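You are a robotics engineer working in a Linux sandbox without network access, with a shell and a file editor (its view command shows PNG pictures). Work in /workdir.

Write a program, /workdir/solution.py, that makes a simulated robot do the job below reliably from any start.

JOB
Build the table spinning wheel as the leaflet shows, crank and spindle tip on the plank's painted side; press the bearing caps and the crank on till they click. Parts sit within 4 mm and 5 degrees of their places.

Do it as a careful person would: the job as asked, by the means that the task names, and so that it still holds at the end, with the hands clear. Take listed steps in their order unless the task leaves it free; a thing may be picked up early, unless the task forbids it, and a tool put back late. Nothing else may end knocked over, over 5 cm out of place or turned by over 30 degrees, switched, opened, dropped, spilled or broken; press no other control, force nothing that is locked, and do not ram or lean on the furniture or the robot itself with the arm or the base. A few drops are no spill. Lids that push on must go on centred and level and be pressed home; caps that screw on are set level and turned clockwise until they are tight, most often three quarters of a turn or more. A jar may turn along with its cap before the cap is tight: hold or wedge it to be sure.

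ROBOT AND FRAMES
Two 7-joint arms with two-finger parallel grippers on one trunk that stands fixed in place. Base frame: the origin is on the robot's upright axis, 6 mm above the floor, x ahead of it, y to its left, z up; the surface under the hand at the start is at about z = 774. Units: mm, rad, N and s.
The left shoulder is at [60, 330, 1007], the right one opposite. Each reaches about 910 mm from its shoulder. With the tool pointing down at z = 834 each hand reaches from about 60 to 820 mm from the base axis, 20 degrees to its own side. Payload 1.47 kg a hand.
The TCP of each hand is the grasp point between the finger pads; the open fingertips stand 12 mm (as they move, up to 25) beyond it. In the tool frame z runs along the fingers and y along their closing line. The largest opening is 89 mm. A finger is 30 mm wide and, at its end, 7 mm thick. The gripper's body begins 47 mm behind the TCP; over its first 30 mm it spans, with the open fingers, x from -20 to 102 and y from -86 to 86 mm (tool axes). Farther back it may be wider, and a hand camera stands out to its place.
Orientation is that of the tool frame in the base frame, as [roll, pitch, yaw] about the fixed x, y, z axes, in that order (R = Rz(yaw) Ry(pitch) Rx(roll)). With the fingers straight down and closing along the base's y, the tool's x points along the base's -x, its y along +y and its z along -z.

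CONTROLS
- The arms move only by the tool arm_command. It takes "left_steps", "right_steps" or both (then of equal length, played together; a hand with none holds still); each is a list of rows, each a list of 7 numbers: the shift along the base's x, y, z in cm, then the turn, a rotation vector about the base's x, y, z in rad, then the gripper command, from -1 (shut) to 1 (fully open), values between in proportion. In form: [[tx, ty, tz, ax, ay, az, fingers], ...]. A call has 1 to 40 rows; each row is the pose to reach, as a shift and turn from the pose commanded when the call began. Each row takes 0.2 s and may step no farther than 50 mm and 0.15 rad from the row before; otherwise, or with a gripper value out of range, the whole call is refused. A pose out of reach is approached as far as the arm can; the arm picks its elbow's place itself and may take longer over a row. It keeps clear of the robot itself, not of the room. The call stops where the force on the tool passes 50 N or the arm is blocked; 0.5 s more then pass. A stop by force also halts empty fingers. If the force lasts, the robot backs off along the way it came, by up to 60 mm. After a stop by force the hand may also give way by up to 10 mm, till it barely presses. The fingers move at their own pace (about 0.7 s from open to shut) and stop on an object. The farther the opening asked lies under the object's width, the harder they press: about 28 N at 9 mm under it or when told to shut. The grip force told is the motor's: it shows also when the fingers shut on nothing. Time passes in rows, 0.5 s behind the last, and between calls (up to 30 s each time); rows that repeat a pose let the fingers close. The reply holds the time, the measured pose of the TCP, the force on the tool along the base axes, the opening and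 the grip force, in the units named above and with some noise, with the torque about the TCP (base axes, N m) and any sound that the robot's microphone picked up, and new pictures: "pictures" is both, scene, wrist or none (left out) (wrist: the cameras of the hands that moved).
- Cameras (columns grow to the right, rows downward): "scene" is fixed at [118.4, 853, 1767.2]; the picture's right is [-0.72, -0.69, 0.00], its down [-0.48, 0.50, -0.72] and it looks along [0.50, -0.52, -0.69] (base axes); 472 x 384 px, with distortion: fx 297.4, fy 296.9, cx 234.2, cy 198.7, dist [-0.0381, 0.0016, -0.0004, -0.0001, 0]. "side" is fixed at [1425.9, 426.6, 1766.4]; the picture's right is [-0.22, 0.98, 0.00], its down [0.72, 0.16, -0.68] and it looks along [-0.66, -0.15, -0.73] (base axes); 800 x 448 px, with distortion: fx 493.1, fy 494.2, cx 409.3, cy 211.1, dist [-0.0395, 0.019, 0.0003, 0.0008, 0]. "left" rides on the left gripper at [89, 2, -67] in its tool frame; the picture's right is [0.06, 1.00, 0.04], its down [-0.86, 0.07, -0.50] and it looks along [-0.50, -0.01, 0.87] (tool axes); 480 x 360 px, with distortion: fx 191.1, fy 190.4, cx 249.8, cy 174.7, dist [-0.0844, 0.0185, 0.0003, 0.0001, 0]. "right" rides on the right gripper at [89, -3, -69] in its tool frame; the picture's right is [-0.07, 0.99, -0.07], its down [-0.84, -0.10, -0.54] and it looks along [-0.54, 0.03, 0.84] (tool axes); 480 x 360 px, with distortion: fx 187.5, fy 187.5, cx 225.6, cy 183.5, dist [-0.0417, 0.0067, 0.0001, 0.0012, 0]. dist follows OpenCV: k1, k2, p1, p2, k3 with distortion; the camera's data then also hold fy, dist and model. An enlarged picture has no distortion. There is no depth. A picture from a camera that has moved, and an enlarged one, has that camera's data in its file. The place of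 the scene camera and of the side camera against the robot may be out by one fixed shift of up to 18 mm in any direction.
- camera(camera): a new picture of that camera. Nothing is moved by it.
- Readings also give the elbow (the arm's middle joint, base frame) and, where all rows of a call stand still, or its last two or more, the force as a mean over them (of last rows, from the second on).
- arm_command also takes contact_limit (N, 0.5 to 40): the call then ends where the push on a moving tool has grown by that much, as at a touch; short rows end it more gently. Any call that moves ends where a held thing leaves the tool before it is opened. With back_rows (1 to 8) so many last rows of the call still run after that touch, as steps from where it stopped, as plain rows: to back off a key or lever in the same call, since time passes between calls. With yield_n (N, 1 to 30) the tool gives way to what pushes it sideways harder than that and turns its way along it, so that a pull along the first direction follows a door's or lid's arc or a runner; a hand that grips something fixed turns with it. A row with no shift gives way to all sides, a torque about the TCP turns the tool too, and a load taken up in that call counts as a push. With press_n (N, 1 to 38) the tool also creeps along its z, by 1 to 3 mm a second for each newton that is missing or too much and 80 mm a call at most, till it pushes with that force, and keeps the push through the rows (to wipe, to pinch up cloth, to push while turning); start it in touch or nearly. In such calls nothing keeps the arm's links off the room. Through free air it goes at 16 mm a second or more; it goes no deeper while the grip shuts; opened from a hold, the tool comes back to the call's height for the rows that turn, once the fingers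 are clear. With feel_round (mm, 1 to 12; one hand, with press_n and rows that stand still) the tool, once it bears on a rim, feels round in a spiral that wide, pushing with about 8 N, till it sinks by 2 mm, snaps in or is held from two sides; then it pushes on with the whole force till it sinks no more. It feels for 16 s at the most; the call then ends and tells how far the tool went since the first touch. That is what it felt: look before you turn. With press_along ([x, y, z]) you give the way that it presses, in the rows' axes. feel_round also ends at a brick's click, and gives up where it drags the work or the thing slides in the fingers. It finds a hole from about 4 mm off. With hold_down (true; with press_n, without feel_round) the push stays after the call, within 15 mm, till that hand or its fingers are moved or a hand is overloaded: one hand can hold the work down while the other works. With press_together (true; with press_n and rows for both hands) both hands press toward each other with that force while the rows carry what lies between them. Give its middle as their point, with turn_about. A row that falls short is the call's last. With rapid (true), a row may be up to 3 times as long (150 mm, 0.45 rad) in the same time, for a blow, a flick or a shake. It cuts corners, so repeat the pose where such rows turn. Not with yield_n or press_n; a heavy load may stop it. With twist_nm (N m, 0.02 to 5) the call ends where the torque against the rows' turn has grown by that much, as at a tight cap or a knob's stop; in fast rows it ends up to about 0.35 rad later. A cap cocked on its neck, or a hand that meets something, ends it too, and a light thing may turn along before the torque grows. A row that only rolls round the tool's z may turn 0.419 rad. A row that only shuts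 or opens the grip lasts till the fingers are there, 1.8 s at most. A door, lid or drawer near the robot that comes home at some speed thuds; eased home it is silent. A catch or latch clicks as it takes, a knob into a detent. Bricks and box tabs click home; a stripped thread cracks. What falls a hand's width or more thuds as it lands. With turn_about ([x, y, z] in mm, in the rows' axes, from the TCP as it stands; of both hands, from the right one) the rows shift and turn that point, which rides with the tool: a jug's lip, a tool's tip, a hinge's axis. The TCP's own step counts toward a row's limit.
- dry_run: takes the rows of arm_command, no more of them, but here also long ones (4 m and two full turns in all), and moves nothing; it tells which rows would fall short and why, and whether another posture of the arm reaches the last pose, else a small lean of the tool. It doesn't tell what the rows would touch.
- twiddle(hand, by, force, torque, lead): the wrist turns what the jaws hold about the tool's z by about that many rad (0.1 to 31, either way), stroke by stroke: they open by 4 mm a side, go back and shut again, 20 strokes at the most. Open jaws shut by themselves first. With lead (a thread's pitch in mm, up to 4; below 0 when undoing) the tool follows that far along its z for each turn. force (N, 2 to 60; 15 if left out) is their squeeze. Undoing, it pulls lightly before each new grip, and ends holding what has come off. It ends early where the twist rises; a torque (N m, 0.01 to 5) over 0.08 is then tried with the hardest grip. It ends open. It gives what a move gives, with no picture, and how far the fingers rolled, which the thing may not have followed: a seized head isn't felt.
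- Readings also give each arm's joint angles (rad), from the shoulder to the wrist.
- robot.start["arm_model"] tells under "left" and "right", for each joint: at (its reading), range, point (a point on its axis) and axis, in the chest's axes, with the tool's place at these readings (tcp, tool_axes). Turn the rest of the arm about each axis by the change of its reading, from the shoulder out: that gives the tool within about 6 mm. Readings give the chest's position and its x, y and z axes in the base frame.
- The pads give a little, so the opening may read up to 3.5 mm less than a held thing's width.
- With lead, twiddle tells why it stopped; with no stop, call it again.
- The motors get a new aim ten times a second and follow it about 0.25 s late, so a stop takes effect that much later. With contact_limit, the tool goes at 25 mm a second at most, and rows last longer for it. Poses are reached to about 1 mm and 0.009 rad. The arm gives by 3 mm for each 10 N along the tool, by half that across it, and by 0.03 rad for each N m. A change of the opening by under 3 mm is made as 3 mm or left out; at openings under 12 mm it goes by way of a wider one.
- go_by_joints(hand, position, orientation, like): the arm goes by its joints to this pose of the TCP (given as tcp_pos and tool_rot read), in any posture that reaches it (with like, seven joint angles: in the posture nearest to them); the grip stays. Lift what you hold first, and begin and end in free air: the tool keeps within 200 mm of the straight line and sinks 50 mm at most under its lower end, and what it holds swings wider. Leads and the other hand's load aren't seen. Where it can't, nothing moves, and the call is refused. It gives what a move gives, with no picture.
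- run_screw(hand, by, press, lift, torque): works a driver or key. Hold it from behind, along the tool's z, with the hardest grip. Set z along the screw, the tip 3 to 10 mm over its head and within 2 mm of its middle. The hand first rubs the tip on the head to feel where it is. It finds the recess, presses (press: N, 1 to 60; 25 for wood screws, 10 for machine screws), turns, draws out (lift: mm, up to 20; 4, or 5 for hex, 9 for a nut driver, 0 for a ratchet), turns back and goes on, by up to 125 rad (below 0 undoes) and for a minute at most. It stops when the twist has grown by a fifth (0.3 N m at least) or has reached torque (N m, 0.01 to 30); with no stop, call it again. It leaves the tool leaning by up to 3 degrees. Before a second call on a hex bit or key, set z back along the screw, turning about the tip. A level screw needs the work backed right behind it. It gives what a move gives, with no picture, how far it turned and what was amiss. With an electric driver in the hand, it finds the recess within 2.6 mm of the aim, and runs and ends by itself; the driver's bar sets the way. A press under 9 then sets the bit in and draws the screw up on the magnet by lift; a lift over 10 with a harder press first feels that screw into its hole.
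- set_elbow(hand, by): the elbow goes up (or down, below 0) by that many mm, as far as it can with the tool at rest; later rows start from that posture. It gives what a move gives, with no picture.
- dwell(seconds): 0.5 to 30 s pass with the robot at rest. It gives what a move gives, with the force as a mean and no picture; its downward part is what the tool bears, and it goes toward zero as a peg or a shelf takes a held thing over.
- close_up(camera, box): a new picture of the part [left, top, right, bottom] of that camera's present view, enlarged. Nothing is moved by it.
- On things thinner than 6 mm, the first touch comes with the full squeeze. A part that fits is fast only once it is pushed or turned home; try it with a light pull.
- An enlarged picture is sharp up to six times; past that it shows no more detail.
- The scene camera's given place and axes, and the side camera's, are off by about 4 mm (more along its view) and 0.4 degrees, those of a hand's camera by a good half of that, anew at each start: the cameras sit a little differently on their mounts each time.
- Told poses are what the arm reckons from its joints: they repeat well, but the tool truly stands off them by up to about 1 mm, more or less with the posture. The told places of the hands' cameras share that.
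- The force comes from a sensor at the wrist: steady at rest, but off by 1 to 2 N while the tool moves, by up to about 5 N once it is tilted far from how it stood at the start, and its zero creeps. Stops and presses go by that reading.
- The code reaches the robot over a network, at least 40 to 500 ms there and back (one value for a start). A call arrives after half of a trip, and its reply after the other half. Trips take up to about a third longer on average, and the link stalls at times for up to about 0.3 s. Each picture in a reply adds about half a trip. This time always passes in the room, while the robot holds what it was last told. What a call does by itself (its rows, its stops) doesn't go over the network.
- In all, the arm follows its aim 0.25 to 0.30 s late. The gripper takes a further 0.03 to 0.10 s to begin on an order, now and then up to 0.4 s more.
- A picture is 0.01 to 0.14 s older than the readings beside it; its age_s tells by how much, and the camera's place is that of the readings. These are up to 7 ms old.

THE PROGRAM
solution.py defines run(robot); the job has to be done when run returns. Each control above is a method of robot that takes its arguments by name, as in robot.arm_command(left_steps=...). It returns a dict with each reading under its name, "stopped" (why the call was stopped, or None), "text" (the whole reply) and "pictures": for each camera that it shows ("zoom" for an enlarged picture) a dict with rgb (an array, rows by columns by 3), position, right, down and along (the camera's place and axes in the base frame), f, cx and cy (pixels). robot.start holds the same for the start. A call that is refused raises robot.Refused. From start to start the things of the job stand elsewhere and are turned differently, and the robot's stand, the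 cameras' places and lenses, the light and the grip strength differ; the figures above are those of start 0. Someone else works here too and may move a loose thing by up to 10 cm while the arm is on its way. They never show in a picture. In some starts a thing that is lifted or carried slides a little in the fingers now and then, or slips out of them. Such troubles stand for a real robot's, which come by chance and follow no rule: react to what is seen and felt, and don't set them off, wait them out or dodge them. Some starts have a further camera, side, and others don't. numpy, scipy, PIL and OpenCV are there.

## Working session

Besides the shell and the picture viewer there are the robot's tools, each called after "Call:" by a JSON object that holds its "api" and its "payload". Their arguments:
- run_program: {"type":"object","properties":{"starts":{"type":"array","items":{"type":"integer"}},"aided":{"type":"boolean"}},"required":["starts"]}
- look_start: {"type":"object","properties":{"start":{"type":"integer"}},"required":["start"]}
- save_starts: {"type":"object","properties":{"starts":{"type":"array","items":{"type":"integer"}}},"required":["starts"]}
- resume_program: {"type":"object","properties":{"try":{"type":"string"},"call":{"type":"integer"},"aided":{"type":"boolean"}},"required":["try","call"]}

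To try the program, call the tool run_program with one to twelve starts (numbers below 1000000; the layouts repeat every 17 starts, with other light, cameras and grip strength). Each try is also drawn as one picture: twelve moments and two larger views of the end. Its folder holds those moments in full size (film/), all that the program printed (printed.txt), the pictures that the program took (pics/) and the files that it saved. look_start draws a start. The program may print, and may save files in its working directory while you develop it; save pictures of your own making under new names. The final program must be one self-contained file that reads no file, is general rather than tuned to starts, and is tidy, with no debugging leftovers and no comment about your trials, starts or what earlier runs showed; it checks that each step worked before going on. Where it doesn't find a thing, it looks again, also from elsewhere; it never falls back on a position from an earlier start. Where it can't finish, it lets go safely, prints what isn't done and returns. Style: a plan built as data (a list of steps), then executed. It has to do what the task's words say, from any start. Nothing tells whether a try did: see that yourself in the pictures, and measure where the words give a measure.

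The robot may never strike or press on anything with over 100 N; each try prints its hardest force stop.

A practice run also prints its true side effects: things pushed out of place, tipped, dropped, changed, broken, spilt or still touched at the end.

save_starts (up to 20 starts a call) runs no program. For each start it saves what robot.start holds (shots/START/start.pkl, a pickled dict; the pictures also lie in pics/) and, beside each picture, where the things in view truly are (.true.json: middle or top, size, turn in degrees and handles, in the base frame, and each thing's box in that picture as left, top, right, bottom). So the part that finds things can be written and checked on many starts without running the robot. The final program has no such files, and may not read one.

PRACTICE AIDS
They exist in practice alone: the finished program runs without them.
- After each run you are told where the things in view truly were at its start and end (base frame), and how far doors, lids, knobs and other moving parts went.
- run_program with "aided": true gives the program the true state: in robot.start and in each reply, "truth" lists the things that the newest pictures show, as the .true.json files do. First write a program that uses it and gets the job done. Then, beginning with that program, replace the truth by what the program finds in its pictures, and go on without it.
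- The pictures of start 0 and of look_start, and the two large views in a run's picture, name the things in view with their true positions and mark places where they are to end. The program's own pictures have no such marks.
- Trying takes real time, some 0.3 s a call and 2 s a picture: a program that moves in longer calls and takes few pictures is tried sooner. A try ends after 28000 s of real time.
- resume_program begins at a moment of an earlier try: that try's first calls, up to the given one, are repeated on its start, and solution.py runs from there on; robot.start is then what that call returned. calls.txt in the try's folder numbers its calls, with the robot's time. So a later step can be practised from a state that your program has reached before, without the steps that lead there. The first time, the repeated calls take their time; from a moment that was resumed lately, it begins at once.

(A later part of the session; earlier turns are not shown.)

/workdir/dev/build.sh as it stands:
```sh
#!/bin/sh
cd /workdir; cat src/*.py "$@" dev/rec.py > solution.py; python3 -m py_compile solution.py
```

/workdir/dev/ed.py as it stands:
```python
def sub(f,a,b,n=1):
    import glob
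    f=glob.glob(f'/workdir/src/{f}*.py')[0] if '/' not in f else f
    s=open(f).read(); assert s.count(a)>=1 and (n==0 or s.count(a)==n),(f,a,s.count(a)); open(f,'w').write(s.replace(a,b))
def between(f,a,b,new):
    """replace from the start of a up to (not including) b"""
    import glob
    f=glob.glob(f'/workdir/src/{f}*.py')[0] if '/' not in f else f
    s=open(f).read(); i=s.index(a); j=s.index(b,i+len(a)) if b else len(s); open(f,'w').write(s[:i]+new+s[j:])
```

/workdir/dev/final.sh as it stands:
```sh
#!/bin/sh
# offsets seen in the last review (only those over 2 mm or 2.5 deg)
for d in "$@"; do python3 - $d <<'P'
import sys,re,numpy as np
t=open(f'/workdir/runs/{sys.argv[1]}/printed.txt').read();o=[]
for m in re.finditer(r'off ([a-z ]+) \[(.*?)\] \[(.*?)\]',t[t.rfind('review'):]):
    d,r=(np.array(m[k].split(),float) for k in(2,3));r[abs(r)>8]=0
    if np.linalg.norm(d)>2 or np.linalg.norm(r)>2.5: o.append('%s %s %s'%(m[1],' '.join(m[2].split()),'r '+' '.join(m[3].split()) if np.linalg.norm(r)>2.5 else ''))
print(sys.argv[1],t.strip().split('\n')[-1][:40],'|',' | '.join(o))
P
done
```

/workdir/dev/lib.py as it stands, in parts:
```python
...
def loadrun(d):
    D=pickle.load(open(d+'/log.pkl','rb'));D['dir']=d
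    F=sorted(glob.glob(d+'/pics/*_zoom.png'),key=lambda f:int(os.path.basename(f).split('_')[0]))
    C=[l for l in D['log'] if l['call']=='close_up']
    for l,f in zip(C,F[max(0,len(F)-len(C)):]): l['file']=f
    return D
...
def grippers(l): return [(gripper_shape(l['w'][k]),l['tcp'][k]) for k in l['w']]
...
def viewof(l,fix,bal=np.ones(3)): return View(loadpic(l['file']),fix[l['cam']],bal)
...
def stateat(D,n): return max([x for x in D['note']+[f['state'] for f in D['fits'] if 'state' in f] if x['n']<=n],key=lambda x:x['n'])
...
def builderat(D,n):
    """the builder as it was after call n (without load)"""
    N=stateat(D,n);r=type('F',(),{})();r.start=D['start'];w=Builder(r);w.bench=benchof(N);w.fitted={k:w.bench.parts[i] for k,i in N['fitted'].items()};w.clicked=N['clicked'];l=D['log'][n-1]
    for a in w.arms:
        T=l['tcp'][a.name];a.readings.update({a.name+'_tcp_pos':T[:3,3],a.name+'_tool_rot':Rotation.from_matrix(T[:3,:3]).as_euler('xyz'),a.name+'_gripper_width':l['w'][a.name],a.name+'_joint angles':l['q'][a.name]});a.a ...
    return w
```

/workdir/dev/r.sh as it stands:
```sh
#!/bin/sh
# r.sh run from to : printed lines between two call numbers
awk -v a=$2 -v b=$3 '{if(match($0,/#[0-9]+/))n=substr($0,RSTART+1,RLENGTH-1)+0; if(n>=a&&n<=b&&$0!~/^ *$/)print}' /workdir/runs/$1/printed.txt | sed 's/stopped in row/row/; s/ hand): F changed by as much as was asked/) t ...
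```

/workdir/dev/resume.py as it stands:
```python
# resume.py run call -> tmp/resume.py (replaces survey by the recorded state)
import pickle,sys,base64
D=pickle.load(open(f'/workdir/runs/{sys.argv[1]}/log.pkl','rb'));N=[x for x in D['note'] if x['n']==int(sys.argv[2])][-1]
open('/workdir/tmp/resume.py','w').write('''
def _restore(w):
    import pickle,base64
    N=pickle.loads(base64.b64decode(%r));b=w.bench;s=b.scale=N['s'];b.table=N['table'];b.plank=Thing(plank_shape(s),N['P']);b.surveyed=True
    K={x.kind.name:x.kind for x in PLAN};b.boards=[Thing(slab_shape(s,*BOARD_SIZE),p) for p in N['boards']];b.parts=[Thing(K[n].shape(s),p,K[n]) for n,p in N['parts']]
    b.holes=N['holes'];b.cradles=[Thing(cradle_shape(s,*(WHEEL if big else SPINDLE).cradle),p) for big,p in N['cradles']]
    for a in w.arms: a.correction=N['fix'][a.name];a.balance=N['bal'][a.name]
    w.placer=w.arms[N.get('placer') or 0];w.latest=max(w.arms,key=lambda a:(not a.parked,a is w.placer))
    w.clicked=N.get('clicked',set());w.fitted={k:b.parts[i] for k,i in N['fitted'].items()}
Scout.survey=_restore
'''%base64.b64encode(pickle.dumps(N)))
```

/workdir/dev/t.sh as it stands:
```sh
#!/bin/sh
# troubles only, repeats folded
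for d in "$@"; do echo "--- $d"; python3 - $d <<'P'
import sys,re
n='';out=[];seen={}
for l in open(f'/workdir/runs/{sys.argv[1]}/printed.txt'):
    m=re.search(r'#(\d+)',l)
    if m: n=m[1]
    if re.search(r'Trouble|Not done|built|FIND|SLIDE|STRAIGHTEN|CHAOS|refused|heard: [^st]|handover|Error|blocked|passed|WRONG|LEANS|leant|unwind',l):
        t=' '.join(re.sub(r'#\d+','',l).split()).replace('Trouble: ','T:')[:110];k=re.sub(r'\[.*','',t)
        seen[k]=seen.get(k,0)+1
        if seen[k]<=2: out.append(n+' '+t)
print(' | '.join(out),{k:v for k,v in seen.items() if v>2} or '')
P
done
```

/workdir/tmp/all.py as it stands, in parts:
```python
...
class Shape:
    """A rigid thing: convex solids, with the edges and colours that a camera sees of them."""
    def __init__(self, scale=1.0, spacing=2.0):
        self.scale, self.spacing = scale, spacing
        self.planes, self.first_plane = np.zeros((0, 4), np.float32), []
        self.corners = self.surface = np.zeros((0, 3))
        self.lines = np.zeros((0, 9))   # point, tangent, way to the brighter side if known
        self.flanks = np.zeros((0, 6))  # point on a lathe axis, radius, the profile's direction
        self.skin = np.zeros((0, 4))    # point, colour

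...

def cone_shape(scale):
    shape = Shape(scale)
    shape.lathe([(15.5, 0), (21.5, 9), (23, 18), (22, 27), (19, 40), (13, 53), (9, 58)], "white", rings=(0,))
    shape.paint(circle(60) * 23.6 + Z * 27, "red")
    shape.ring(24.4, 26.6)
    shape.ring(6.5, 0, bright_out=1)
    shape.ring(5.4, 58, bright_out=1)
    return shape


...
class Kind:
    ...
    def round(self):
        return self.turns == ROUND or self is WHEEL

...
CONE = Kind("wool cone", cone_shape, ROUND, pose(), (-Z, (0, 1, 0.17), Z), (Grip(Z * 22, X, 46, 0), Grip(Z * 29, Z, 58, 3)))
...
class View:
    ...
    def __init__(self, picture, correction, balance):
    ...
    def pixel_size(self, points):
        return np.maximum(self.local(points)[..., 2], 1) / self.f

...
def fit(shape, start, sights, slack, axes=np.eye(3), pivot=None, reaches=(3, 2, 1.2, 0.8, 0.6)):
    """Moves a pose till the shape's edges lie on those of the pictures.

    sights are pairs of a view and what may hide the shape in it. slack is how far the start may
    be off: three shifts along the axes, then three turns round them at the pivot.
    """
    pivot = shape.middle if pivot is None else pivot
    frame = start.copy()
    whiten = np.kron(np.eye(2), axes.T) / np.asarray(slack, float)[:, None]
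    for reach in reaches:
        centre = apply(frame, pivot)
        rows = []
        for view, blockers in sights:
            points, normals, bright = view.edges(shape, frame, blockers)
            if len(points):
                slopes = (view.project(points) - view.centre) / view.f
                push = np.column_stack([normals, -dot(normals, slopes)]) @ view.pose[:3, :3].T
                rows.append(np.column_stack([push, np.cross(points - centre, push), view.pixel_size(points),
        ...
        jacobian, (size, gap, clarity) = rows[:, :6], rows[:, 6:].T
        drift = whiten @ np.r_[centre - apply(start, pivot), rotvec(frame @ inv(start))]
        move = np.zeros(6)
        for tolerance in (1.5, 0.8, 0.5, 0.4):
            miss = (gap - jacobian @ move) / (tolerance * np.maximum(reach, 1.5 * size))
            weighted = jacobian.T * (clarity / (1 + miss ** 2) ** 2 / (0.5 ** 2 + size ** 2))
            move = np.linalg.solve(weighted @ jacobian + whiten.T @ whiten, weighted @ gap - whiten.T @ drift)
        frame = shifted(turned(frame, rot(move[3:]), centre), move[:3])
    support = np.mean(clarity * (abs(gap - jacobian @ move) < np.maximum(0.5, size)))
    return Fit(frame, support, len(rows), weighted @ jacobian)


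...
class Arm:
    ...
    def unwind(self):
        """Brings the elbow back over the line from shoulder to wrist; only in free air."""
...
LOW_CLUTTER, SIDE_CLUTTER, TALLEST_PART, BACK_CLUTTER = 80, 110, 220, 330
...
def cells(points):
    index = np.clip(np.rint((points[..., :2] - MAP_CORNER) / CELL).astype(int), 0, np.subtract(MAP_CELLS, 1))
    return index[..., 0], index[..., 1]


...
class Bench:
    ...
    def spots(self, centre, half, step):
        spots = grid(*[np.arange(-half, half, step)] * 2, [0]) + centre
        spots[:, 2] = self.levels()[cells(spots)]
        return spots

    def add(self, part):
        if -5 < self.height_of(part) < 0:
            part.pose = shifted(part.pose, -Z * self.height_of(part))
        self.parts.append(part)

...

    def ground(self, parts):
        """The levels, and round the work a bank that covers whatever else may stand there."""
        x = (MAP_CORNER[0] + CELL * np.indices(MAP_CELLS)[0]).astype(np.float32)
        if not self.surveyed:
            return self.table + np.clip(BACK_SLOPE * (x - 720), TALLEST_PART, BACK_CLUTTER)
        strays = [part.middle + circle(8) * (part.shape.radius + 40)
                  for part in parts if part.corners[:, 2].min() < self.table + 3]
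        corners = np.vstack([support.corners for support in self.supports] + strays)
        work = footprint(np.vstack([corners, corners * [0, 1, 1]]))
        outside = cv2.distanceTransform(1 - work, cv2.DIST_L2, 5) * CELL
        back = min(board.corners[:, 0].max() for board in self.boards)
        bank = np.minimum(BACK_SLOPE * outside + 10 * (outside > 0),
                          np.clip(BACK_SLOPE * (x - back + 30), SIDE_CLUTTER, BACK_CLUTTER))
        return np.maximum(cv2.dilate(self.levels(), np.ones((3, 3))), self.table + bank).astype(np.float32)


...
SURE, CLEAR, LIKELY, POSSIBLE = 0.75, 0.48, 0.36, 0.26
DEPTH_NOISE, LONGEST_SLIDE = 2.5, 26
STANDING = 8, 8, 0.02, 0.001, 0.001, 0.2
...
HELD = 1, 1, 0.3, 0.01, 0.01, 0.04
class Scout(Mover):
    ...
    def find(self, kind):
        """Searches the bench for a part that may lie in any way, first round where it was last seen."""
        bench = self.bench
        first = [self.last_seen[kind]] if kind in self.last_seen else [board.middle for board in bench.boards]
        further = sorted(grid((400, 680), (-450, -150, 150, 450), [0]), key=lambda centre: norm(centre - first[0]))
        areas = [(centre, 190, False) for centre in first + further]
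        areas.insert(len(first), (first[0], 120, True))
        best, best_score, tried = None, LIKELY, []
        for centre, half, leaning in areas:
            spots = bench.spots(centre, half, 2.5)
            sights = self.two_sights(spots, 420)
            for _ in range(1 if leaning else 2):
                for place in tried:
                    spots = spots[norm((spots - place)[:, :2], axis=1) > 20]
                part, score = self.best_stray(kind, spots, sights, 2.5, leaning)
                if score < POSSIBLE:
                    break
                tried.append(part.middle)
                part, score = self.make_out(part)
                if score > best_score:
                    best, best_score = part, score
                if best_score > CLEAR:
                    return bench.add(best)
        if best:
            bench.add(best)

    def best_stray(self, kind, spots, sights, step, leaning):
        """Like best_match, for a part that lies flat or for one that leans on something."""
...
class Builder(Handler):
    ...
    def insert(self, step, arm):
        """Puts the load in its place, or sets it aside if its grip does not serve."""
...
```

View /workdir/tmp/a.png

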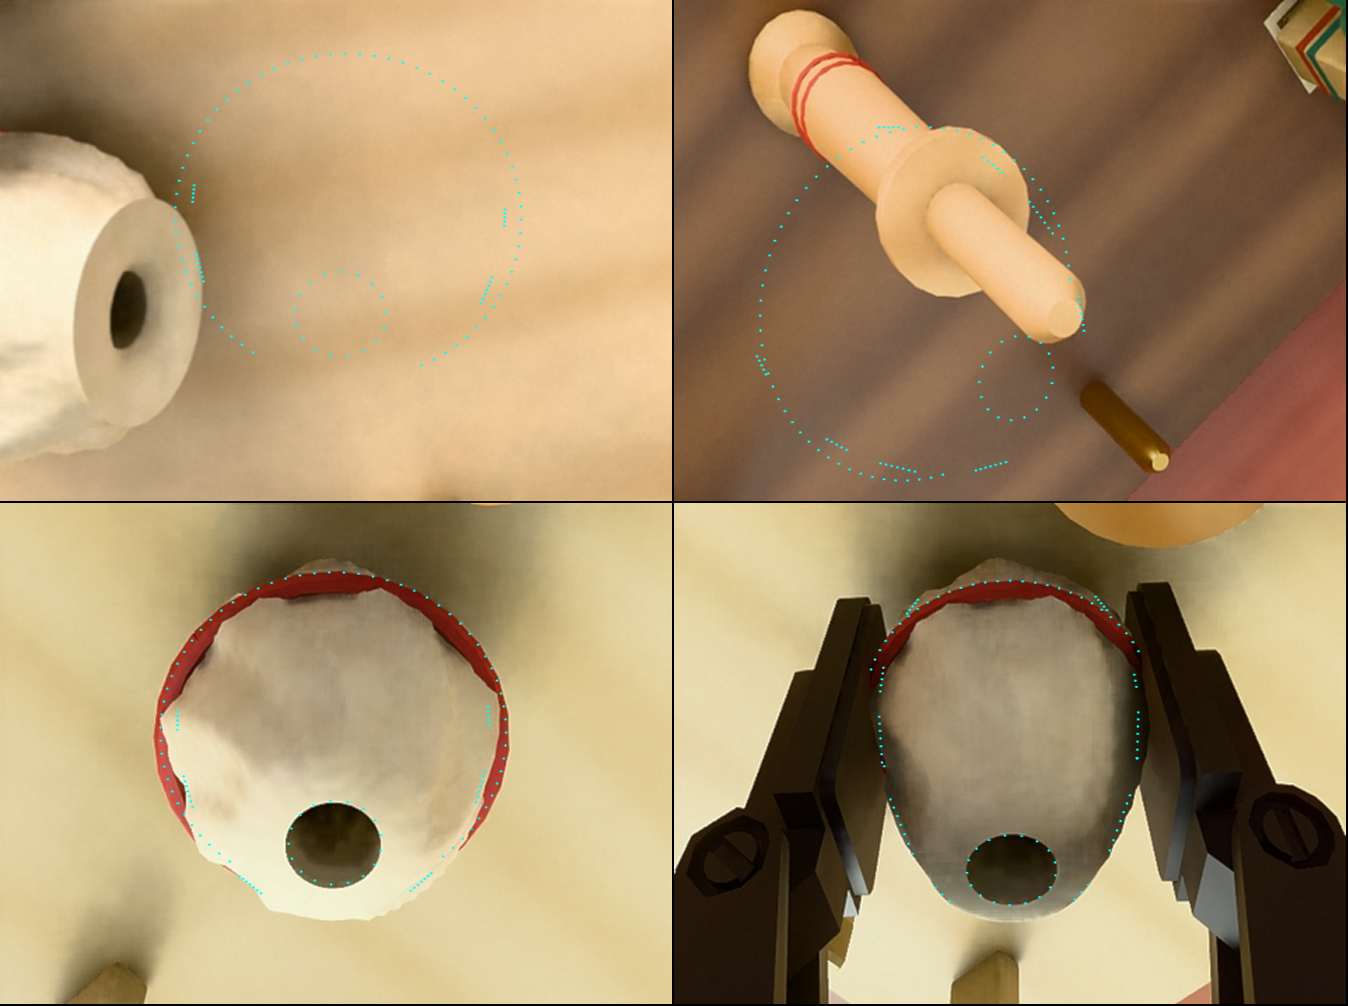

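```bash
cd /workdir; sed -n '1,125p' src/b_shapes.py
```

```text
# ---------------------------------------------------------------------------- shapes

COLOURS = ("wood", "brown", "red", "green", "blue", "white", "brass")


class Shape:
    """A rigid thing: convex solids, with the edges and colours that a camera sees of them."""

    def __init__(self, scale=1.0, spacing=2.0):
        self.scale, self.spacing = scale, spacing
        self.planes, self.first_plane = np.zeros((0, 4), np.float32), []
        self.corners = self.surface = np.zeros((0, 3))
        self.lines = np.zeros((0, 9))   # point, tangent, way to the brighter side if known
        self.flanks = np.zeros((0, 6))  # point on a lathe axis, radius, the profile's direction
        self.skin = np.zeros((0, 4))    # point, colour

    @cached_property
    def middle(self):
        return (self.corners.min(0) + self.corners.max(0)) / 2

    @cached_property
    def radius(self):
        return norm(self.corners - self.middle, axis=1).max()

    @cached_property
    def cloud(self):
        points = np.vstack([self.corners, self.lines[:, :3], self.surface])
        return points[np.unique(np.rint(points / 2.5), axis=0, return_index=True)[1]]

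    def between(self, a, b, spacing=None):
        a, b = np.asarray(a, float), np.asarray(b, float)
        count = max(1, round(norm(b - a) / (spacing or self.spacing)))
        return a + np.multiply.outer((np.arange(count) + 0.5) / count, b - a)

    def solid(self, corners):
        corners = np.asarray(corners, float) * self.scale
        planes = ConvexHull(corners).equations
        planes = planes[np.unique(planes.round(4), axis=0, return_index=True)[1]]
        self.first_plane.append(len(self.planes))
        self.planes = np.vstack([self.planes, planes]).astype(np.float32)
        self.corners = np.vstack([self.corners, corners])

    def paint(self, points, colour):
        self.surface = np.vstack([self.surface, points * self.scale])
        if colour:
            rows = np.column_stack([points * self.scale, np.full(len(points), COLOURS.index(colour))])
            self.skin = np.vstack([self.skin, rows])

    def mark(self, points, tangent, bright):
        rows = np.hstack(np.broadcast_arrays(points * self.scale, tangent, bright))
        self.lines = np.vstack([self.lines, rows])

    def line(self, a, b, bright=0 * Z):
        self.mark(self.between(a, b), unit(np.subtract(b, a)), bright)

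    def ring(self, r, z, at=(0, 0), bright_out=0, bright_up=0):
        out = circle(max(10, round(2 * PI * r / self.spacing)))
        self.mark(out * r + [*at, z], np.cross(Z, out), out * bright_out + Z * bright_up)

    def rectangle(self, half_x, half_y, z, at=(0, 0), bright_out=0, bright_up=0):
        half = np.array([half_x, half_y, 0])
        for out in circle(4):
            middle, along = out * half + [*at, z], np.cross(Z, out) * half
            self.line(middle - along, middle + along, out * bright_out + Z * bright_up)

    def box(self, xs, ys, zs, colour=None):
        spans = xs, ys, zs
        self.solid(grid(*spans))
        for face in range(3):
            axes = [span if k == face else self.between(*span, 2 * self.spacing) for k, span in enumerate(spans)]
            self.paint(grid(*axes), colour)

    def outline(self, half_profile, half_y):
        """The edges of a profile (x, z) that is mirrored in x and drawn out along y."""
        profile = half_profile + [(-x, z) for x, z in reversed(half_profile)]
        for (x0, z0), (x1, z1) in zip(profile, profile[1:] + profile[:1]):
            self.line((x0, -half_y, z0), (x0, half_y, z0))
            for y in (-half_y, half_y):
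                self.line((x0, y, z0), (x1, y, z1))

    def lathe(self, profile, colour=None, rings=(), at=(0, 0)):
        """A body turned about z from its profile (r, z); rings are the profile's sharp corners."""
        for a, b in zip(profile, profile[1:]):
            self.solid(np.vstack([circle(12) * r + [*at, z] for r, z in (a, b)]))
            way = unit(np.subtract(b, a))
            rows = [[*np.array([*at, z, r]) * self.scale, *way] for r, z in self.between(a, b)]
            self.flanks = np.vstack([self.flanks, rows])
            for r, z in self.between(a, b, 2 * self.spacing):
                self.paint(circle(max(6, round(PI * r / self.spacing))) * r + [*at, z], colour)
        for index in rings:
            self.ring(*profile[index], at)

    def edges(self, eye):
        """The fixed edges and the outlines of the turned bodies, as seen from eye."""
        base, (r, dr, dz) = self.flanks[:, :3], self.flanks[:, 3:].T
        to_eye = eye - base
        cosine = (r + dr / dz * to_eye[:, 2]) / np.maximum(norm(to_eye[:, :2], axis=1), 1e-6)
        rows = [self.lines]
        for side in (-1, 1):
            turn = np.arctan2(to_eye[:, 1], to_eye[:, 0]) + side * np.arccos(np.clip(cosine, -1, 1))
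            out = np.stack([np.cos(turn), np.sin(turn), 0 * turn], 1)
            flank = np.hstack([base + out * r[:, None], out * dr[:, None] + np.outer(dz, Z), 0 * out])
            rows.append(flank[abs(cosine) < 0.97])
        return np.vstack(rows)

    def contains(self, points, depth):
        heights = points @ self.planes[:, :3].T + self.planes[:, 3]
        return np.maximum.reduceat(heights, self.first_plane, axis=1).min(1) < -depth

    def hides(self, points, eye, grown):
        """Which of the points have a solid between them and the eye."""
        hidden = norm(np.cross(unit(points - eye), self.middle - eye), axis=1) < self.radius + 1
        normals, offsets = self.planes[:, :3], self.planes[:, 3] - np.float32(grown)
        start = points[hidden].astype(np.float32) @ normals.T + offsets
        change = (normals @ eye.astype(np.float32) + offsets) - start
        crossing = -start / np.where(abs(change) < 1e-6, np.float32(1e-6), change)
        enter = np.maximum.reduceat(np.where(change <= -1e-6, crossing, 0), self.first_plane, axis=1)
        leave = np.minimum.reduceat(np.where(change > -1e-6, crossing, 1), self.first_plane, axis=1)
        hidden[hidden] = (enter < leave).any(1)
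        return hidden


TALL_SOCKETS = (-85, 36), (-85, -36)
SHORT_SOCKETS = (150, 26), (150, -26)
DISTAFF_HOLE = 60, 50
```

```bash
cd /workdir; python3 - <<'E'
import sys;sys.path.insert(0,'dev')
from ed import *
sub('k_','''                if score > best_score:
                    best, best_score = part, score
''','''                if score > best_score and (score > CLEAR or bench.is_amid_work(part)):
                    best, best_score = part, score
''')
sub('h_','''    def ground(self, parts):''','''    def is_amid_work(self, part):
        return self.ground([])[cells(part.middle)] < self.table + SIDE_CLUTTER / 2

    def ground(self, parts):''')
import re,glob,collections
S=collections.defaultdict(list);H=collections.defaultdict(list)
for f in sorted(glob.glob('runs/02[1-8]*/printed.txt')):
    t=open(f).read()
    for m in re.finditer(r'pick .*\n(?:.*unwind.*\n)?.*see ([a-z ]+?) +(\d\.\d\d)',t): S[m[1]].append(float(m[2]))
    for m in re.finditer(r'see HELD ([a-z ]+?) +(\d\.\d\d)',t): H[m[1]].append(float(m[2]))
for k in S: print(k,len(S[k]),sorted(S[k])[:8],'| held',len(H[k]),sorted(H[k])[:8])
E
```

```text
tall post 88 [0.4, 0.57, 0.58, 0.61, 0.62, 0.63, 0.63, 0.64] | held 185 [0.28, 0.45, 0.49, 0.5, 0.54, 0.56, 0.58, 0.58]
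wheel 49 [0.46, 0.48, 0.5, 0.5, 0.52, 0.53, 0.53, 0.54] | held 112 [0.14, 0.15, 0.21, 0.21, 0.22, 0.22, 0.22, 0.22]
bearing cap 109 [0.01, 0.35, 0.55, 0.62, 0.62, 0.62, 0.63, 0.64] | held 218 [0.24, 0.51, 0.52, 0.52, 0.55, 0.56, 0.57, 0.58]
crank 60 [0.46, 0.46, 0.47, 0.49, 0.49, 0.49, 0.49, 0.5] | held 149 [0.39, 0.41, 0.42, 0.42, 0.44, 0.47, 0.48, 0.48]
short post 88 [0.04, 0.54, 0.58, 0.61, 0.61, 0.62, 0.64, 0.64] | held 163 [0.57, 0.62, 0.62, 0.62, 0.62, 0.63, 0.64, 0.64]
spindle 43 [0.36, 0.4, 0.47, 0.52, 0.53, 0.53, 0.54, 0.55] | held 76 [0.39, 0.39, 0.4, 0.4, 0.4, 0.4, 0.4, 0.41]
distaff 39 [0.19, 0.54, 0.56, 0.56, 0.56, 0.56, 0.58, 0.58] | held 86 [0.44, 0.51, 0.54, 0.54, 0.56, 0.57, 0.58, 0.59]
wool cone 52 [0.01, 0.03, 0.04, 0.07, 0.19, 0.28, 0.29, 0.3] | held 82 [0.28, 0.3, 0.3, 0.3, 0.34, 0.35, 0.39, 0.39]
bobbin 41 [0.02, 0.64, 0.67, 0.67, 0.67, 0.69, 0.69, 0.7] | held 78 [0.57, 0.6, 0.61, 0.62, 0.63, 0.64, 0.64, 0.65]
```

```bash
cd /workdir; python3 - <<'E'
import re,glob,collections
for f in sorted(glob.glob('runs/02[1-8]*/printed.txt')):
    t=open(f).read()
    print(f[5:16].replace('_start',':'),' '.join((m[1] or '')[:1]+m[2][1:] for m in re.finditer(r'see (HELD )?wool cone +(\d\.\d\d)',t)),end=' | ')
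print();print()
for f in sorted(glob.glob('runs/02[1-8]*/printed.txt')):
    t=open(f).read()
    print(f[5:16].replace('_start',':'),' '.join(m[1][1:] for m in re.finditer(r'see HELD wheel +(\d\.\d\d)',t))[:30],end=' | ')
E
```

```text
021:19 .61 H.44 H.54 .68 .61 | 021:23  | 021:26  | 021:29  | 021:31 .59 H.57 H.53 .61 .53 | 021:32 .54 H.48 H.58 .65 .52 | 022:25 .01 .06 .51 H.39 H.61 .62 | 022:27 .52 H.45 H.48 .47 .49 | 022:28 .51 H.46 H.53 .64 .46 | 022:30 .50 H.49 H.50 .64 .44 | 022:33 .60 H.43 H.47 .67 .41 | 022:40 .54 H.42 H.65 .64 .45 | 022:43 .58 H.52 H.56 .65 | 022:46  | 023:34 .51 H.60 H.65 .57 .52 .49 .53 .43 | 023:35 .55 H.57 H.49 .62 .61 .51 | 023:36  | 023:37 .51 H.35 .04 .46 H.28 H.30 .41 .57 .58 | 023:39 .53 H.42 .05 .43 H.56 H.50 .34 .05 .62 H.45 H.30 .53 .49 | 023:41  | 024:34 .55 H.46 H.50 .61 .41 | 025:41 .55 H.40 H.59 .56 .51 | 026:45 .63 H.51 H.51 .57 .41 | 026:47 .58 H.54 H.54 .57 .47 | 026:48 .55 H.51 H.46 .54 .57 | 026:49 .59 H.44 H.57 .60 .51 | 026:50 .69 H.48 H.48 H.46 .59 .47 | 026:53 .62 H.45 H.58 .70 .50 | 026:54 .55 H.41 H.50 .59 .58 | 026:55 .56 H.58 H.48 .60 .46 | 026:56 .61 H.54 H.53 .60 .54 | 026:58 .48 H.41 H.53 .52 .46 | 026:60 .56 H.55 H.60 .57 .40 | 026:69 .52 H.49 H.46 .57 .45 | 027:61 .07 .09 .53 .49 H.46 H.49 .62 .50 .52 | 027:62  | 027:63 .51 H.43 .03 .49 H.44 H.39 .59 .53 | 027:64 .54 H.48 H.56 .56 .45 | 027:65 .55 H.55 H.49 .56 .42 .50 .53 .50 .54 .52 .55 | 027:66 .03 .03 .47 H.30 H.50 .66 .51 .48 | 027:71 .54 H.49 .05 .41 H.40 H.59 .29 .06 .64 H.64 H.49 .59 .56 | 027:72 .55 H.63 .05 .69 H.46 H.40 .60 .52 .53 | 028:66 .04 .03 .30 .03 .19 .03 .28 .03 .03 .03 .03 .39 H.34 H.54 .62 .46 | 

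021:19 .65 .67 | 021:23 .76 .70 | 021:26 .70 .72 | 021:29 .71 .51 | 021:31 .51 .64 | 021:32 .78 .68 | 022:25 .76 .60 | 022:27 .78 .72 | 022:28 .66 .62 | 022:30 .51 .72 | 022:33 .63 .55 | 022:40 .77 .62 | 022:43 .70 .76 | 022:46 .75 .77 | 023:34 .65 .61 | 023:35 .62 .80 | 023:36 .71 .58 | 023:37 .25 .29 | 023:39 .65 .63 | 023:41 .72 .61 .61 .62 .61 .22 .22 .2 | 024:34  | 025:41 .61 .60 .70 .66 | 026:45 .66 .69 | 026:47 .66 .69 | 026:48 .51 .63 | 026:49 .78 .61 | 026:50 .66 .62 | 026:53 .61 .52 | 026:54 .49 .60 | 026:55 .72 .75 | 026:56 .71 .59 | 026:58 .70 .61 | 026:60 .68 .75 | 026:69 .61 .70 | 027:61 .77 .65 .58 | 027:62 .75 | 027:63 .73 .64 | 027:64 .64 .62 | 027:65 .39 .59 .64 .83 .75 | 027:66 .70 .64 | 027:71 .49 .56 | 027:72 .66 .69 .56 .66 .66 | 028:66  | 
```

```bash
cd /workdir; export OMP_NUM_THREADS=1 OPENBLAS_NUM_THREADS=1; python3 - <<'E'
import sys;sys.path.insert(0,'dev')
from ed import *
sub('b_','''    def __init__(self, scale=1.0, spacing=2.0):
        self.scale, self.spacing = scale, spacing
''','''    def __init__(self, scale=1.0, spacing=2.0, roughness=0.5):
        self.scale, self.spacing, self.roughness = scale, spacing, roughness
''')
sub('b_','''def cone_shape(scale):
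    shape = Shape(scale)''','''def cone_shape(scale):
    shape = Shape(scale, roughness=1.1)''')
sub('d_','    for reach in reaches:','    for reach in np.maximum(reaches, shape.roughness):')
sub('d_','np.maximum(0.5, size)','np.maximum(shape.roughness, size)')
E
python3 dev/replay.py 'wool cone' 023_start37 023_start39 027_start66 027_start71 028_start66 022_start33 022_start27 026_start60
```

```text
37 554 1 0.51>0.64 e1.1>1.1 | 37 561 H 0.35>0.45 e1.6>1.6 | 37 590 2 0.04>0.05 e276.5>276.5 | 37 632 1 0.46>0.61 e1.6>1.6 | 37 640 H 0.28>0.35 e1.7>1.7 | 37 643 H 0.30>0.41 e0.5>0.7 | 37 652 1 0.41>0.58 e0.8>1.3 | 37 686 2 0.57>0.70 e1.2>1.0 | 37 736 2 0.58>0.70 e1.2>1.2 | 39 577 1 0.53>0.70 e1.5>1.4 | 39 582 H 0.42>0.58 e1.2>1.6 | 39 611 2 0.05>0.08 e269.4>269.5 | 39 622 1 0.43>0.61 e1.7>1.7 | 39 629 H 0.56>0.62 e1.1>1.0 | 39 633 H 0.50>0.59 e1.5>1.5 | 39 642 1 0.34>0.50 e1.4>1.2 | 39 667 2 0.05>0.08 e376.3>376.4 | 39 678 1 0.62>0.76 e0.9>0.9 | 39 685 H 0.45>0.54 e1.6>1.8 | 39 688 H 0.30>0.43 e2.6>3.0 | 39 698 1 0.53>0.72 e0.7>0.9 | 39 743 2 0.49>0.65 e0.8>0.6 | 66 701 1 0.03>0.10 e44.7>54.6 | 66 723 2 0.03>0.04 e378.7>378.7 | 66 818 1 0.47>0.58 e1.2>1.3 | 66 823 H 0.30>0.46 e1.5>2.3 | 66 826 H 0.50>0.63 e2.9>3.0 | 66 835 1 0.66>0.75 e1.5>2.0 | 66 879 2 0.51>0.69 e1.0>1.0 | 66 902 2 0.48>0.66 e0.4>0.4 | 71 574 1 0.54>0.72 e0.8>0.8 | 71 579 H 0.49>0.61 e1.4>1.5 | 71 613 2 0.05>0.08 e310.3>310.2 | 71 628 1 0.41>0.58 e2.0>1.9 | 71 633 H 0.40>0.54 e1.8>2.2 | 71 637 H 0.59>0.71 e2.8>2.8 | 71 645 1 0.29>0.48 e0.5>0.5 | 71 674 2 0.06>0.07 e441.8>442.0 | 71 685 1 0.64>0.79 e1.9>1.9 | 71 693 H 0.64>0.73 e2.3>2.3 | 71 696 H 0.49>0.60 e2.3>2.3 | 71 706 1 0.59>0.78 e1.6>2.1 | 71 755 2 0.56>0.70 e0.8>0.8 | 66 436 1 0.04>0.07 e52.6>52.6 | 66 460 2 0.03>0.04 e376.8>376.7 | 66 552 1 0.30>0.40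 e623.1>623.1 | 66 579 2 0.03>0.10 e376.5>369.1 | 66 684 1 0.19>0.35 e784.8>797.7 | 66 708 2 0.03>0.05 e375.7>375.9 | 66 816 1 0.28>0.39 e623.6>623.5 | 66 840 2 0.03>0.04 e376.7>377.0 | 66 972 2 0.03>0.05 e376.0>376.0 | 66 1099 2 0.03>0.05 e376.3>376.2 | 66 1224 2 0.03>0.05 e376.3>376.3 | 66 1339 1 0.39>0.53 e2.3>2.3 | 66 1349 H 0.34>0.43 e2.4>2.6 | 66 1352 H 0.54>0.65 e3.3>3.4 | 66 1360 1 0.62>0.71 e1.1>1.2 | 66 1399 2 0.46>0.70 e1.0>1.0 | 33 379 1 0.60>0.81 e-1.0>-1.0 | 33 386 H 0.43>0.64 e-1.0>-1.0 | 33 389 H 0.47>0.65 e-1.0>-1.0 | 33 398 1 0.67>0.77 e-1.0>-1.0 | 33 439 2 0.41>0.68 e-1.0>-1.0 | 27 478 1 0.52>0.64 e-1.0>-1.0 | 27 485 H 0.45>0.55 e-1.0>-1.0 | 27 488 H 0.48>0.57 e-1.0>-1.0 | 27 496 1 0.47>0.67 e-1.0>-1.0 | 27 540 2 0.49>0.71 e-1.0>-1.0 | 60 381 1 0.56>0.71 e-1.0>-1.0 | 60 386 H 0.55>0.63 e-1.0>-1.0 | 60 389 H 0.60>0.68 e-1.0>-1.0 | 60 396 1 0.57>0.77 e-1.0>-1.0 | 60 443 2 0.40>0.60 e-1.0>-1.0 | 
```

```bash
cd /workdir; export OMP_NUM_THREADS=1 OPENBLAS_NUM_THREADS=1; grep -n "roughness\|is_amid_work\|must_topple\|still_backed" src/*.py | cut -c1-140; cat > tmp/cone2.py <<'E'
__name__='x'
exec(open('dev/replay.py').read())
import re
r='028_start66';D=loadrun('runs/'+r);t=open(f'runs/{r}/printed.txt').read();seen=set()
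for m in re.finditer(r'#(\d+) best \[(.*?)\] \[.*?\] (\S+) err',t):
    n=int(m[1]);p=np.array(m[2].split(),float)
    if n<465 or n>830 or n in seen or float(m[3])<.28: continue
    w=builderat(D,n);N=stateat(D,n);b=w.bench;b.parts=[x for x in b.parts if x.kind is not CONE]
    ls=[l for l in D['log'][:n] if l['call']=='close_up'][-2:]
    S=[(viewof(l,N['fix'],N['bal'][l['cam']]),grippers(l)+[(x.shape,x.pose) for x in b.parts+b.supports]) for l in ls]
    if S[0][0].pixel_size(p)>.9: continue
    seen.add(n);spots=b.spots(p,27,1.5)
    R=[w.best_stray(CONE,spots,S,1.5,False),w.best_stray(CONE,spots,S,2,True)]
    print(n,p.round(),m[3],'>',['%.2f'%x[1] for x in R],R[0][0] and b.is_amid_work(R[0][0]),flush=True)
E
timeout 500 python3 tmp/cone2.py
```

```text
src/b_shapes.py:9:    def __init__(self, scale=1.0, spacing=2.0, roughness=0.5):
src/b_shapes.py:10:        self.scale, self.spacing, self.roughness = scale, spacing, roughness
src/b_shapes.py:266:    shape = Shape(scale, roughness=1.1)
src/d_vision.py:171:    for reach in np.maximum(reaches, shape.roughness):
src/d_vision.py:192:    support = np.mean(clarity * (abs(gap - jacobian @ move) < np.maximum(shape.roughness, size)))
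src/h_bench.py:93:    def is_amid_work(self, part):
src/i_planner.py:322:    for must_topple, shift in itertools.product((False, True), shifts):
src/i_planner.py:324:        if must_topple or any(Station(obstacles, arms, part.shape.cloud, freed, holds).choices()):
src/k_scout.py:208:                if score > best_score and (score > CLEAR or bench.is_amid_work(part)):
src/m_builder.py:218:        still_backed = step.back_at and self.other(self.latest).way_back
src/m_builder.py:219:        if still_backed:Traceback (most recent call last):
  File "/workdir/tmp/cone2.py", line 8, in <module>
    w=builderat(D,n);N=stateat(D,n);b=w.bench;b.parts=[x for x in b.parts if x.kind is not CONE]
  File "<string>", line 58, in builderat
  File "/workdir/tmp/all.py", line 2225, in __init__
    super().__init__(robot)
    ~~~~~~~~~~~~~~~~^^^^^^^
  File "/workdir/tmp/all.py", line 1744, in __init__
    super().__init__(robot)
    ~~~~~~~~~~~~~~~~^^^^^^^
  File "/workdir/tmp/all.py", line 1645, in __init__
    self.arms = [Arm(robot, name, readings) for name in ("left", "right")]
                 ~~~^^^^^^^^^^^^^^^^^^^^^^^
  File "/workdir/tmp/all.py", line 779, in __init__
    self.lens = robot.start["pictures"].get(name) or robot.camera(camera=name)["pictures"][name]
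                                                     ^^^^^^^^^^^^
AttributeError: 'F' object has no attribute 'camera'
```

```bash
cd /workdir; export OMP_NUM_THREADS=1 OPENBLAS_NUM_THREADS=1; sed -i "s/;seen=set()/;seen=set();D['start']=loadrun('runs\/027_start66')['start']/" tmp/cone2.py; timeout 550 python3 tmp/cone2.py
```

```text
469 [606. 453. 828.] 0.35 > ['0.54', '0.53'] True
473 [607. 453. 828.] 0.30 > ['0.49', '0.50'] True
501 [819.  47. 807.] 0.30 > ['0.00', '0.00'] False
505 [832.  21. 809.] 0.28 > ['0.42', '0.42'] False
518 [830. -59. 808.] 0.29 > ['0.42', '0.44'] False
522 [ 834. -115.  814.] 0.37 > ['0.50', '0.47'] False
534 [ 498. -584.  806.] 0.30 > ['0.40', '0.48'] False
546 [ 444. -563.  806.] 0.30 > ['0.00', '0.00'] False
588 [920. -19. 807.] 0.31 > ['0.48', '0.48'] False
592 [ 852. -329.  806.] 0.29 > ['0.40', '0.45'] False
596 [ 835. -106.  812.] 0.44 > ['0.36', '0.48'] False
600 [ 833. -113.  808.] 0.30 > ['0.49', '0.50'] False
608 [827. -59. 818.] 0.29 > ['0.43', '0.42'] False
612 [ 845. -126.  807.] 0.28 > ['0.42', '0.45'] False
621 [825.  47. 807.] 0.30 > ['0.00', '0.00'] False
625 [833.  21. 808.] 0.32 > ['0.44', '0.44'] False
634 [ 536. -508.  807.] 0.29 > ['0.21', '0.25'] False
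656 [ 320. -502.  810.] 0.31 > ['0.00', '0.00'] False
660 [ 308. -512.  810.] 0.28 > ['0.40', '0.41'] False
669 [607. 453. 828.] 0.34 > ['0.54', '0.56'] True
673 [607. 453. 827.] 0.32 > ['0.47', '0.52'] True
718 [ 841. -112.  809.] 0.38 > ['0.49', '0.49'] False
722 [ 841. -113.  809.] 0.31 > ['0.45', '0.46'] False
726 [ 914. -283.  812.] 0.39 > ['0.38', '0.43'] False
730 [ 895. -265.  812.] 0.35 > ['0.43', '0.53'] False
738 [832. -59. 820.] 0.32 > ['0.42', '0.45'] False
742 [ 843. -115.  812.] 0.36 > ['0.46', '0.49'] False
750 [ 499. -584.  805.] 0.28 > ['0.45', '0.44'] False
764 [828.  47. 808.] 0.30 > ['0.00', '0.00'] False
768 [832.  32. 810.] 0.31 > ['0.42', '0.41'] False
778 [ 265. -510.  809.] 0.31 > ['0.34', '0.34'] False
784 [ 244. -536.  813.] 0.29 > ['0.43', '0.44'] False
788 [ 577. -643.  812.] 0.28 > ['0.44', '0.46'] False
801 [607. 453. 828.] 0.34 > ['0.55', '0.59'] True
805 [607. 453. 828.] 0.31 > ['0.50', '0.55'] True
```

```bash
cd /workdir; export OMP_NUM_THREADS=1 OPENBLAS_NUM_THREADS=1; python3 - <<'E'
import sys;sys.path.insert(0,'dev')
from ed import *
sub('k_','''                if score > best_score and (score > CLEAR or bench.is_amid_work(part)):
''','''                if part and not bench.is_amid_work(part):
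                    score *= AMID_CLUTTER
                if score > best_score:
''')
sub('k_','''DEPTH_NOISE, LONGEST_SLIDE''','''AMID_CLUTTER = 0.7  # what a match is worth beside the work, where other things may look like the part
DEPTH_NOISE, LONGEST_SLIDE''')
E
cat dev/stock.py; timeout 550 python3 dev/stock.py 027_start66 027_start61 026_start58 026_start60 023_start37 2>&1 | cut -c1-400
```

```text
exec(open('dev/lib.py').read())
def stock(run,show=None):
    D=loadrun('runs/'+run);N=D['note'][0];w=builderof(N);b=w.bench;known=b.parts;b.parts=[];b.cradles=[];b.holes=[]
    txt=open('runs/'+run+'/printed.txt').read();ns=[int(x) for x in re.findall(r'#(\d+) slab \[',txt)[:2]];looks=[]
    for n,board in zip(ns,b.boards):
        L=[l for l in D['log'][n:] if 'file' in l][:2]
        S=[(viewof(l,N['fix'],N['bal'][l['cam']]),grippers(l)+[(t.shape,t.pose) for t in b.supports]) for l in L]
        looks.append((apply(board.pose, grid(*[np.arange(-half, half, 2.5) for half in board.shape.corners.max(0)[:2]], [0])),S))
    out=[];old=w.best_match
    def bm(kind,*a,**k):
        r=old(kind,*a,**k);out.append((kind,r));return r
    w.best_match=bm;w.take_stock(looks)
    print(run,' '.join('%s %.2f%s'%(a[0].name.split()[0][:2],a[1][1],'' if i<2 or a[1][0] is None or min(norm(a[1][0].middle-p.middle) for p in known if p.kind is a[0])<3 else '!!') for i,a in enumerate(out)),flush=True)
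    return w,looks
if __name__=='__main__':
    for r in sys.argv[1:]: stock(r)
027_start66 wh 0.51 wh 0.11 wh 0.51 di 0.62 ta 0.54 ta 0.54 sp 0.51 sh 0.57 sh 0.54 cr 0.57 wo 0.59 bo 0.48 be 0.59 be 0.58
027_start61 wh 0.13 wh 0.65 wh 0.65 di 0.53 ta 0.55 ta 0.49 sp 0.61 sh 0.46 sh 0.36 cr 0.49 wo 0.53 bo 0.39 be 0.58 be 0.58
026_start58 wh 0.09 wh 0.57 wh 0.57 di 0.58 ta 0.54 ta 0.53 sp 0.59 sh 0.43 sh 0.39 cr 0.52 wo 0.69 bo 0.48 be 0.51 be 0.42
026_start60 wh 0.66 wh 0.13 wh 0.66 di 0.52 ta 0.57 ta 0.53 sp 0.61 sh 0.45 sh 0.38 cr 0.48 wo 0.59 bo 0.40 be 0.49 be 0.48
023_start37 wh 0.13 wh 0.61 wh 0.61 di 0.58 ta 0.57 ta 0.56 sp 0.65 sh 0.48 sh 0.45 cr 0.62 wo 0.62 bo 0.49 be 0.58 be 0.56
```

```bash
cd /workdir; mkdir -p bak/ctx8; cp src/*.py bak/ctx8/; python3 dev/resume.py 027_start65 343; sh dev/build.sh tmp/resume.py; python3 -m py_compile solution.py && echo ok
```

```text
ok
```

Call:
{"api": "resume_program", "payload": {"try": "027_start65", "call": 343, "aided": true}}

```text
start 65: the program ran to its end; ended at 1239 s after 193 calls; force stops 0; side effects: none; picture: runs/029_start65/film.png
truly, at the start (base frame, mm): spinning wheel plank middle [510.0, 129.0, 819.0], turned 120.0 degrees; tall post middle [636.0, 518.0, 858.0], turned 99.0 degrees; short post middle [512.0, -160.0, 830.0], turned 98.0 degrees; tall post middle [651.0, 425.0, 858.0], turned 99.0 degrees; short post middle [521.0, -225.0, 830.0], turned 97.0 degrees; spoked wheel middle [736.0, 486.0, 897.0], turned -81.0 degrees; green spindle middle [671.0, -281.0, 831.0], turned -82.0 degrees; distaff middle [700.0, -138.0, 871.0], turned 141.0 degrees; dressed wool cone middle [659.0, -229.0, 837.0], turned -150.0 degrees; blue yarn bobbin middle [567.0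, -161.0, 831.0], turned -93.0 degrees; bearing cap middle [584.0, 495.0, 821.0], turned 81.0 degrees; bearing cap middle [578.0, 408.0, 821.0], turned -121.0 degrees; red crank middle [530.0, -305.0, 828.0], turned 80.0 degrees; spindle parts board middle [615.0, -217.0, 812.0], turned -82.0 degrees
truly, at the end (base frame, mm): spinning wheel plank middle [510.0, 129.0, 819.0], turned 120.0 degrees; tall post middle [580.0, 77.0, 862.0], turned -60.0 degrees; short post middle [417.0, 238.0, 834.0], turned -59.0 degrees; tall post middle [521.0, 42.0, 862.0], turned -60.0 degrees; short post middle [460.0, 263.0, 834.0], turned 120.0 degrees; spoked wheel middle [558.0, 63.0, 917.0], turned -59.0 degrees; green spindle middle [457.0, 261.0, 863.0], turned 120.0 degrees; distaff middle [441.0, 154.0, 875.0], turned 126.0 degrees; dressed wool cone middle [441.0, 155.0, 936.0], turned -164.0 degrees; blue yarn bobbin middle [523.0, 201.0, 835.0], turned 178.0 degrees; bearing cap middle [580.0, 77.0, 932.0], turned -60.0 degrees; bearing cap middle [521.0, 42.0, 932.0], turned 122.0 degrees; red crank middle [612.0, 95.0, 898.0], turned 121.0 degrees; saffron mortar middle [638.0, 785.0, 822.0], turned -92.0 degrees; small green t-shirt middle [421.0, 874.0, 823.0], its own corners (two of the hem, then the upper outer ends) [[399.0, 827.0, 796.0], [407.0, 892.0, 795.0], [403.0, 960.0, 795.0], [456.0, 807.0, 795.0]], the middle of its top edge [438.0, 928.0, 816.0], 20% lying open; small wicker basket middle [416.0, 873.0, 826.0], turned -92.0 degrees
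truly, parts that move: pepper mill crank turns from 0 (shut) to 360 (open) degrees: 0 at the start, 0 to 0 on the way, 0 at the end
```

```bash
cd /workdir; sh dev/t.sh 029_start65; sh dev/r.sh 029_start65 0 40 | head -12; sh dev/final.sh 029_start65; sh dev/build.sh
```

```text
--- 029_start65
190 The spinning wheel is built. 
== #2 t=834 crank
 #24 heard: snap [20.0, 12.4, -0.4]
 #17-25 pressed
== #32 t=909 rear short post
 pick left lean [15, 15] open 31
 #34 see short post 0.79 d[ 0.5 0. -0. ] r[-0. -0. 0.6] err [ 0.3 -0.4 1.2]
 #38 see HELD short post 0.77 d[-0.5 -0.1 0.5] r[ 0.3 -1.2 -0.4] err [ 1.4 -0.5 0.8]
029_start65 The spinning wheel is built. | 
```

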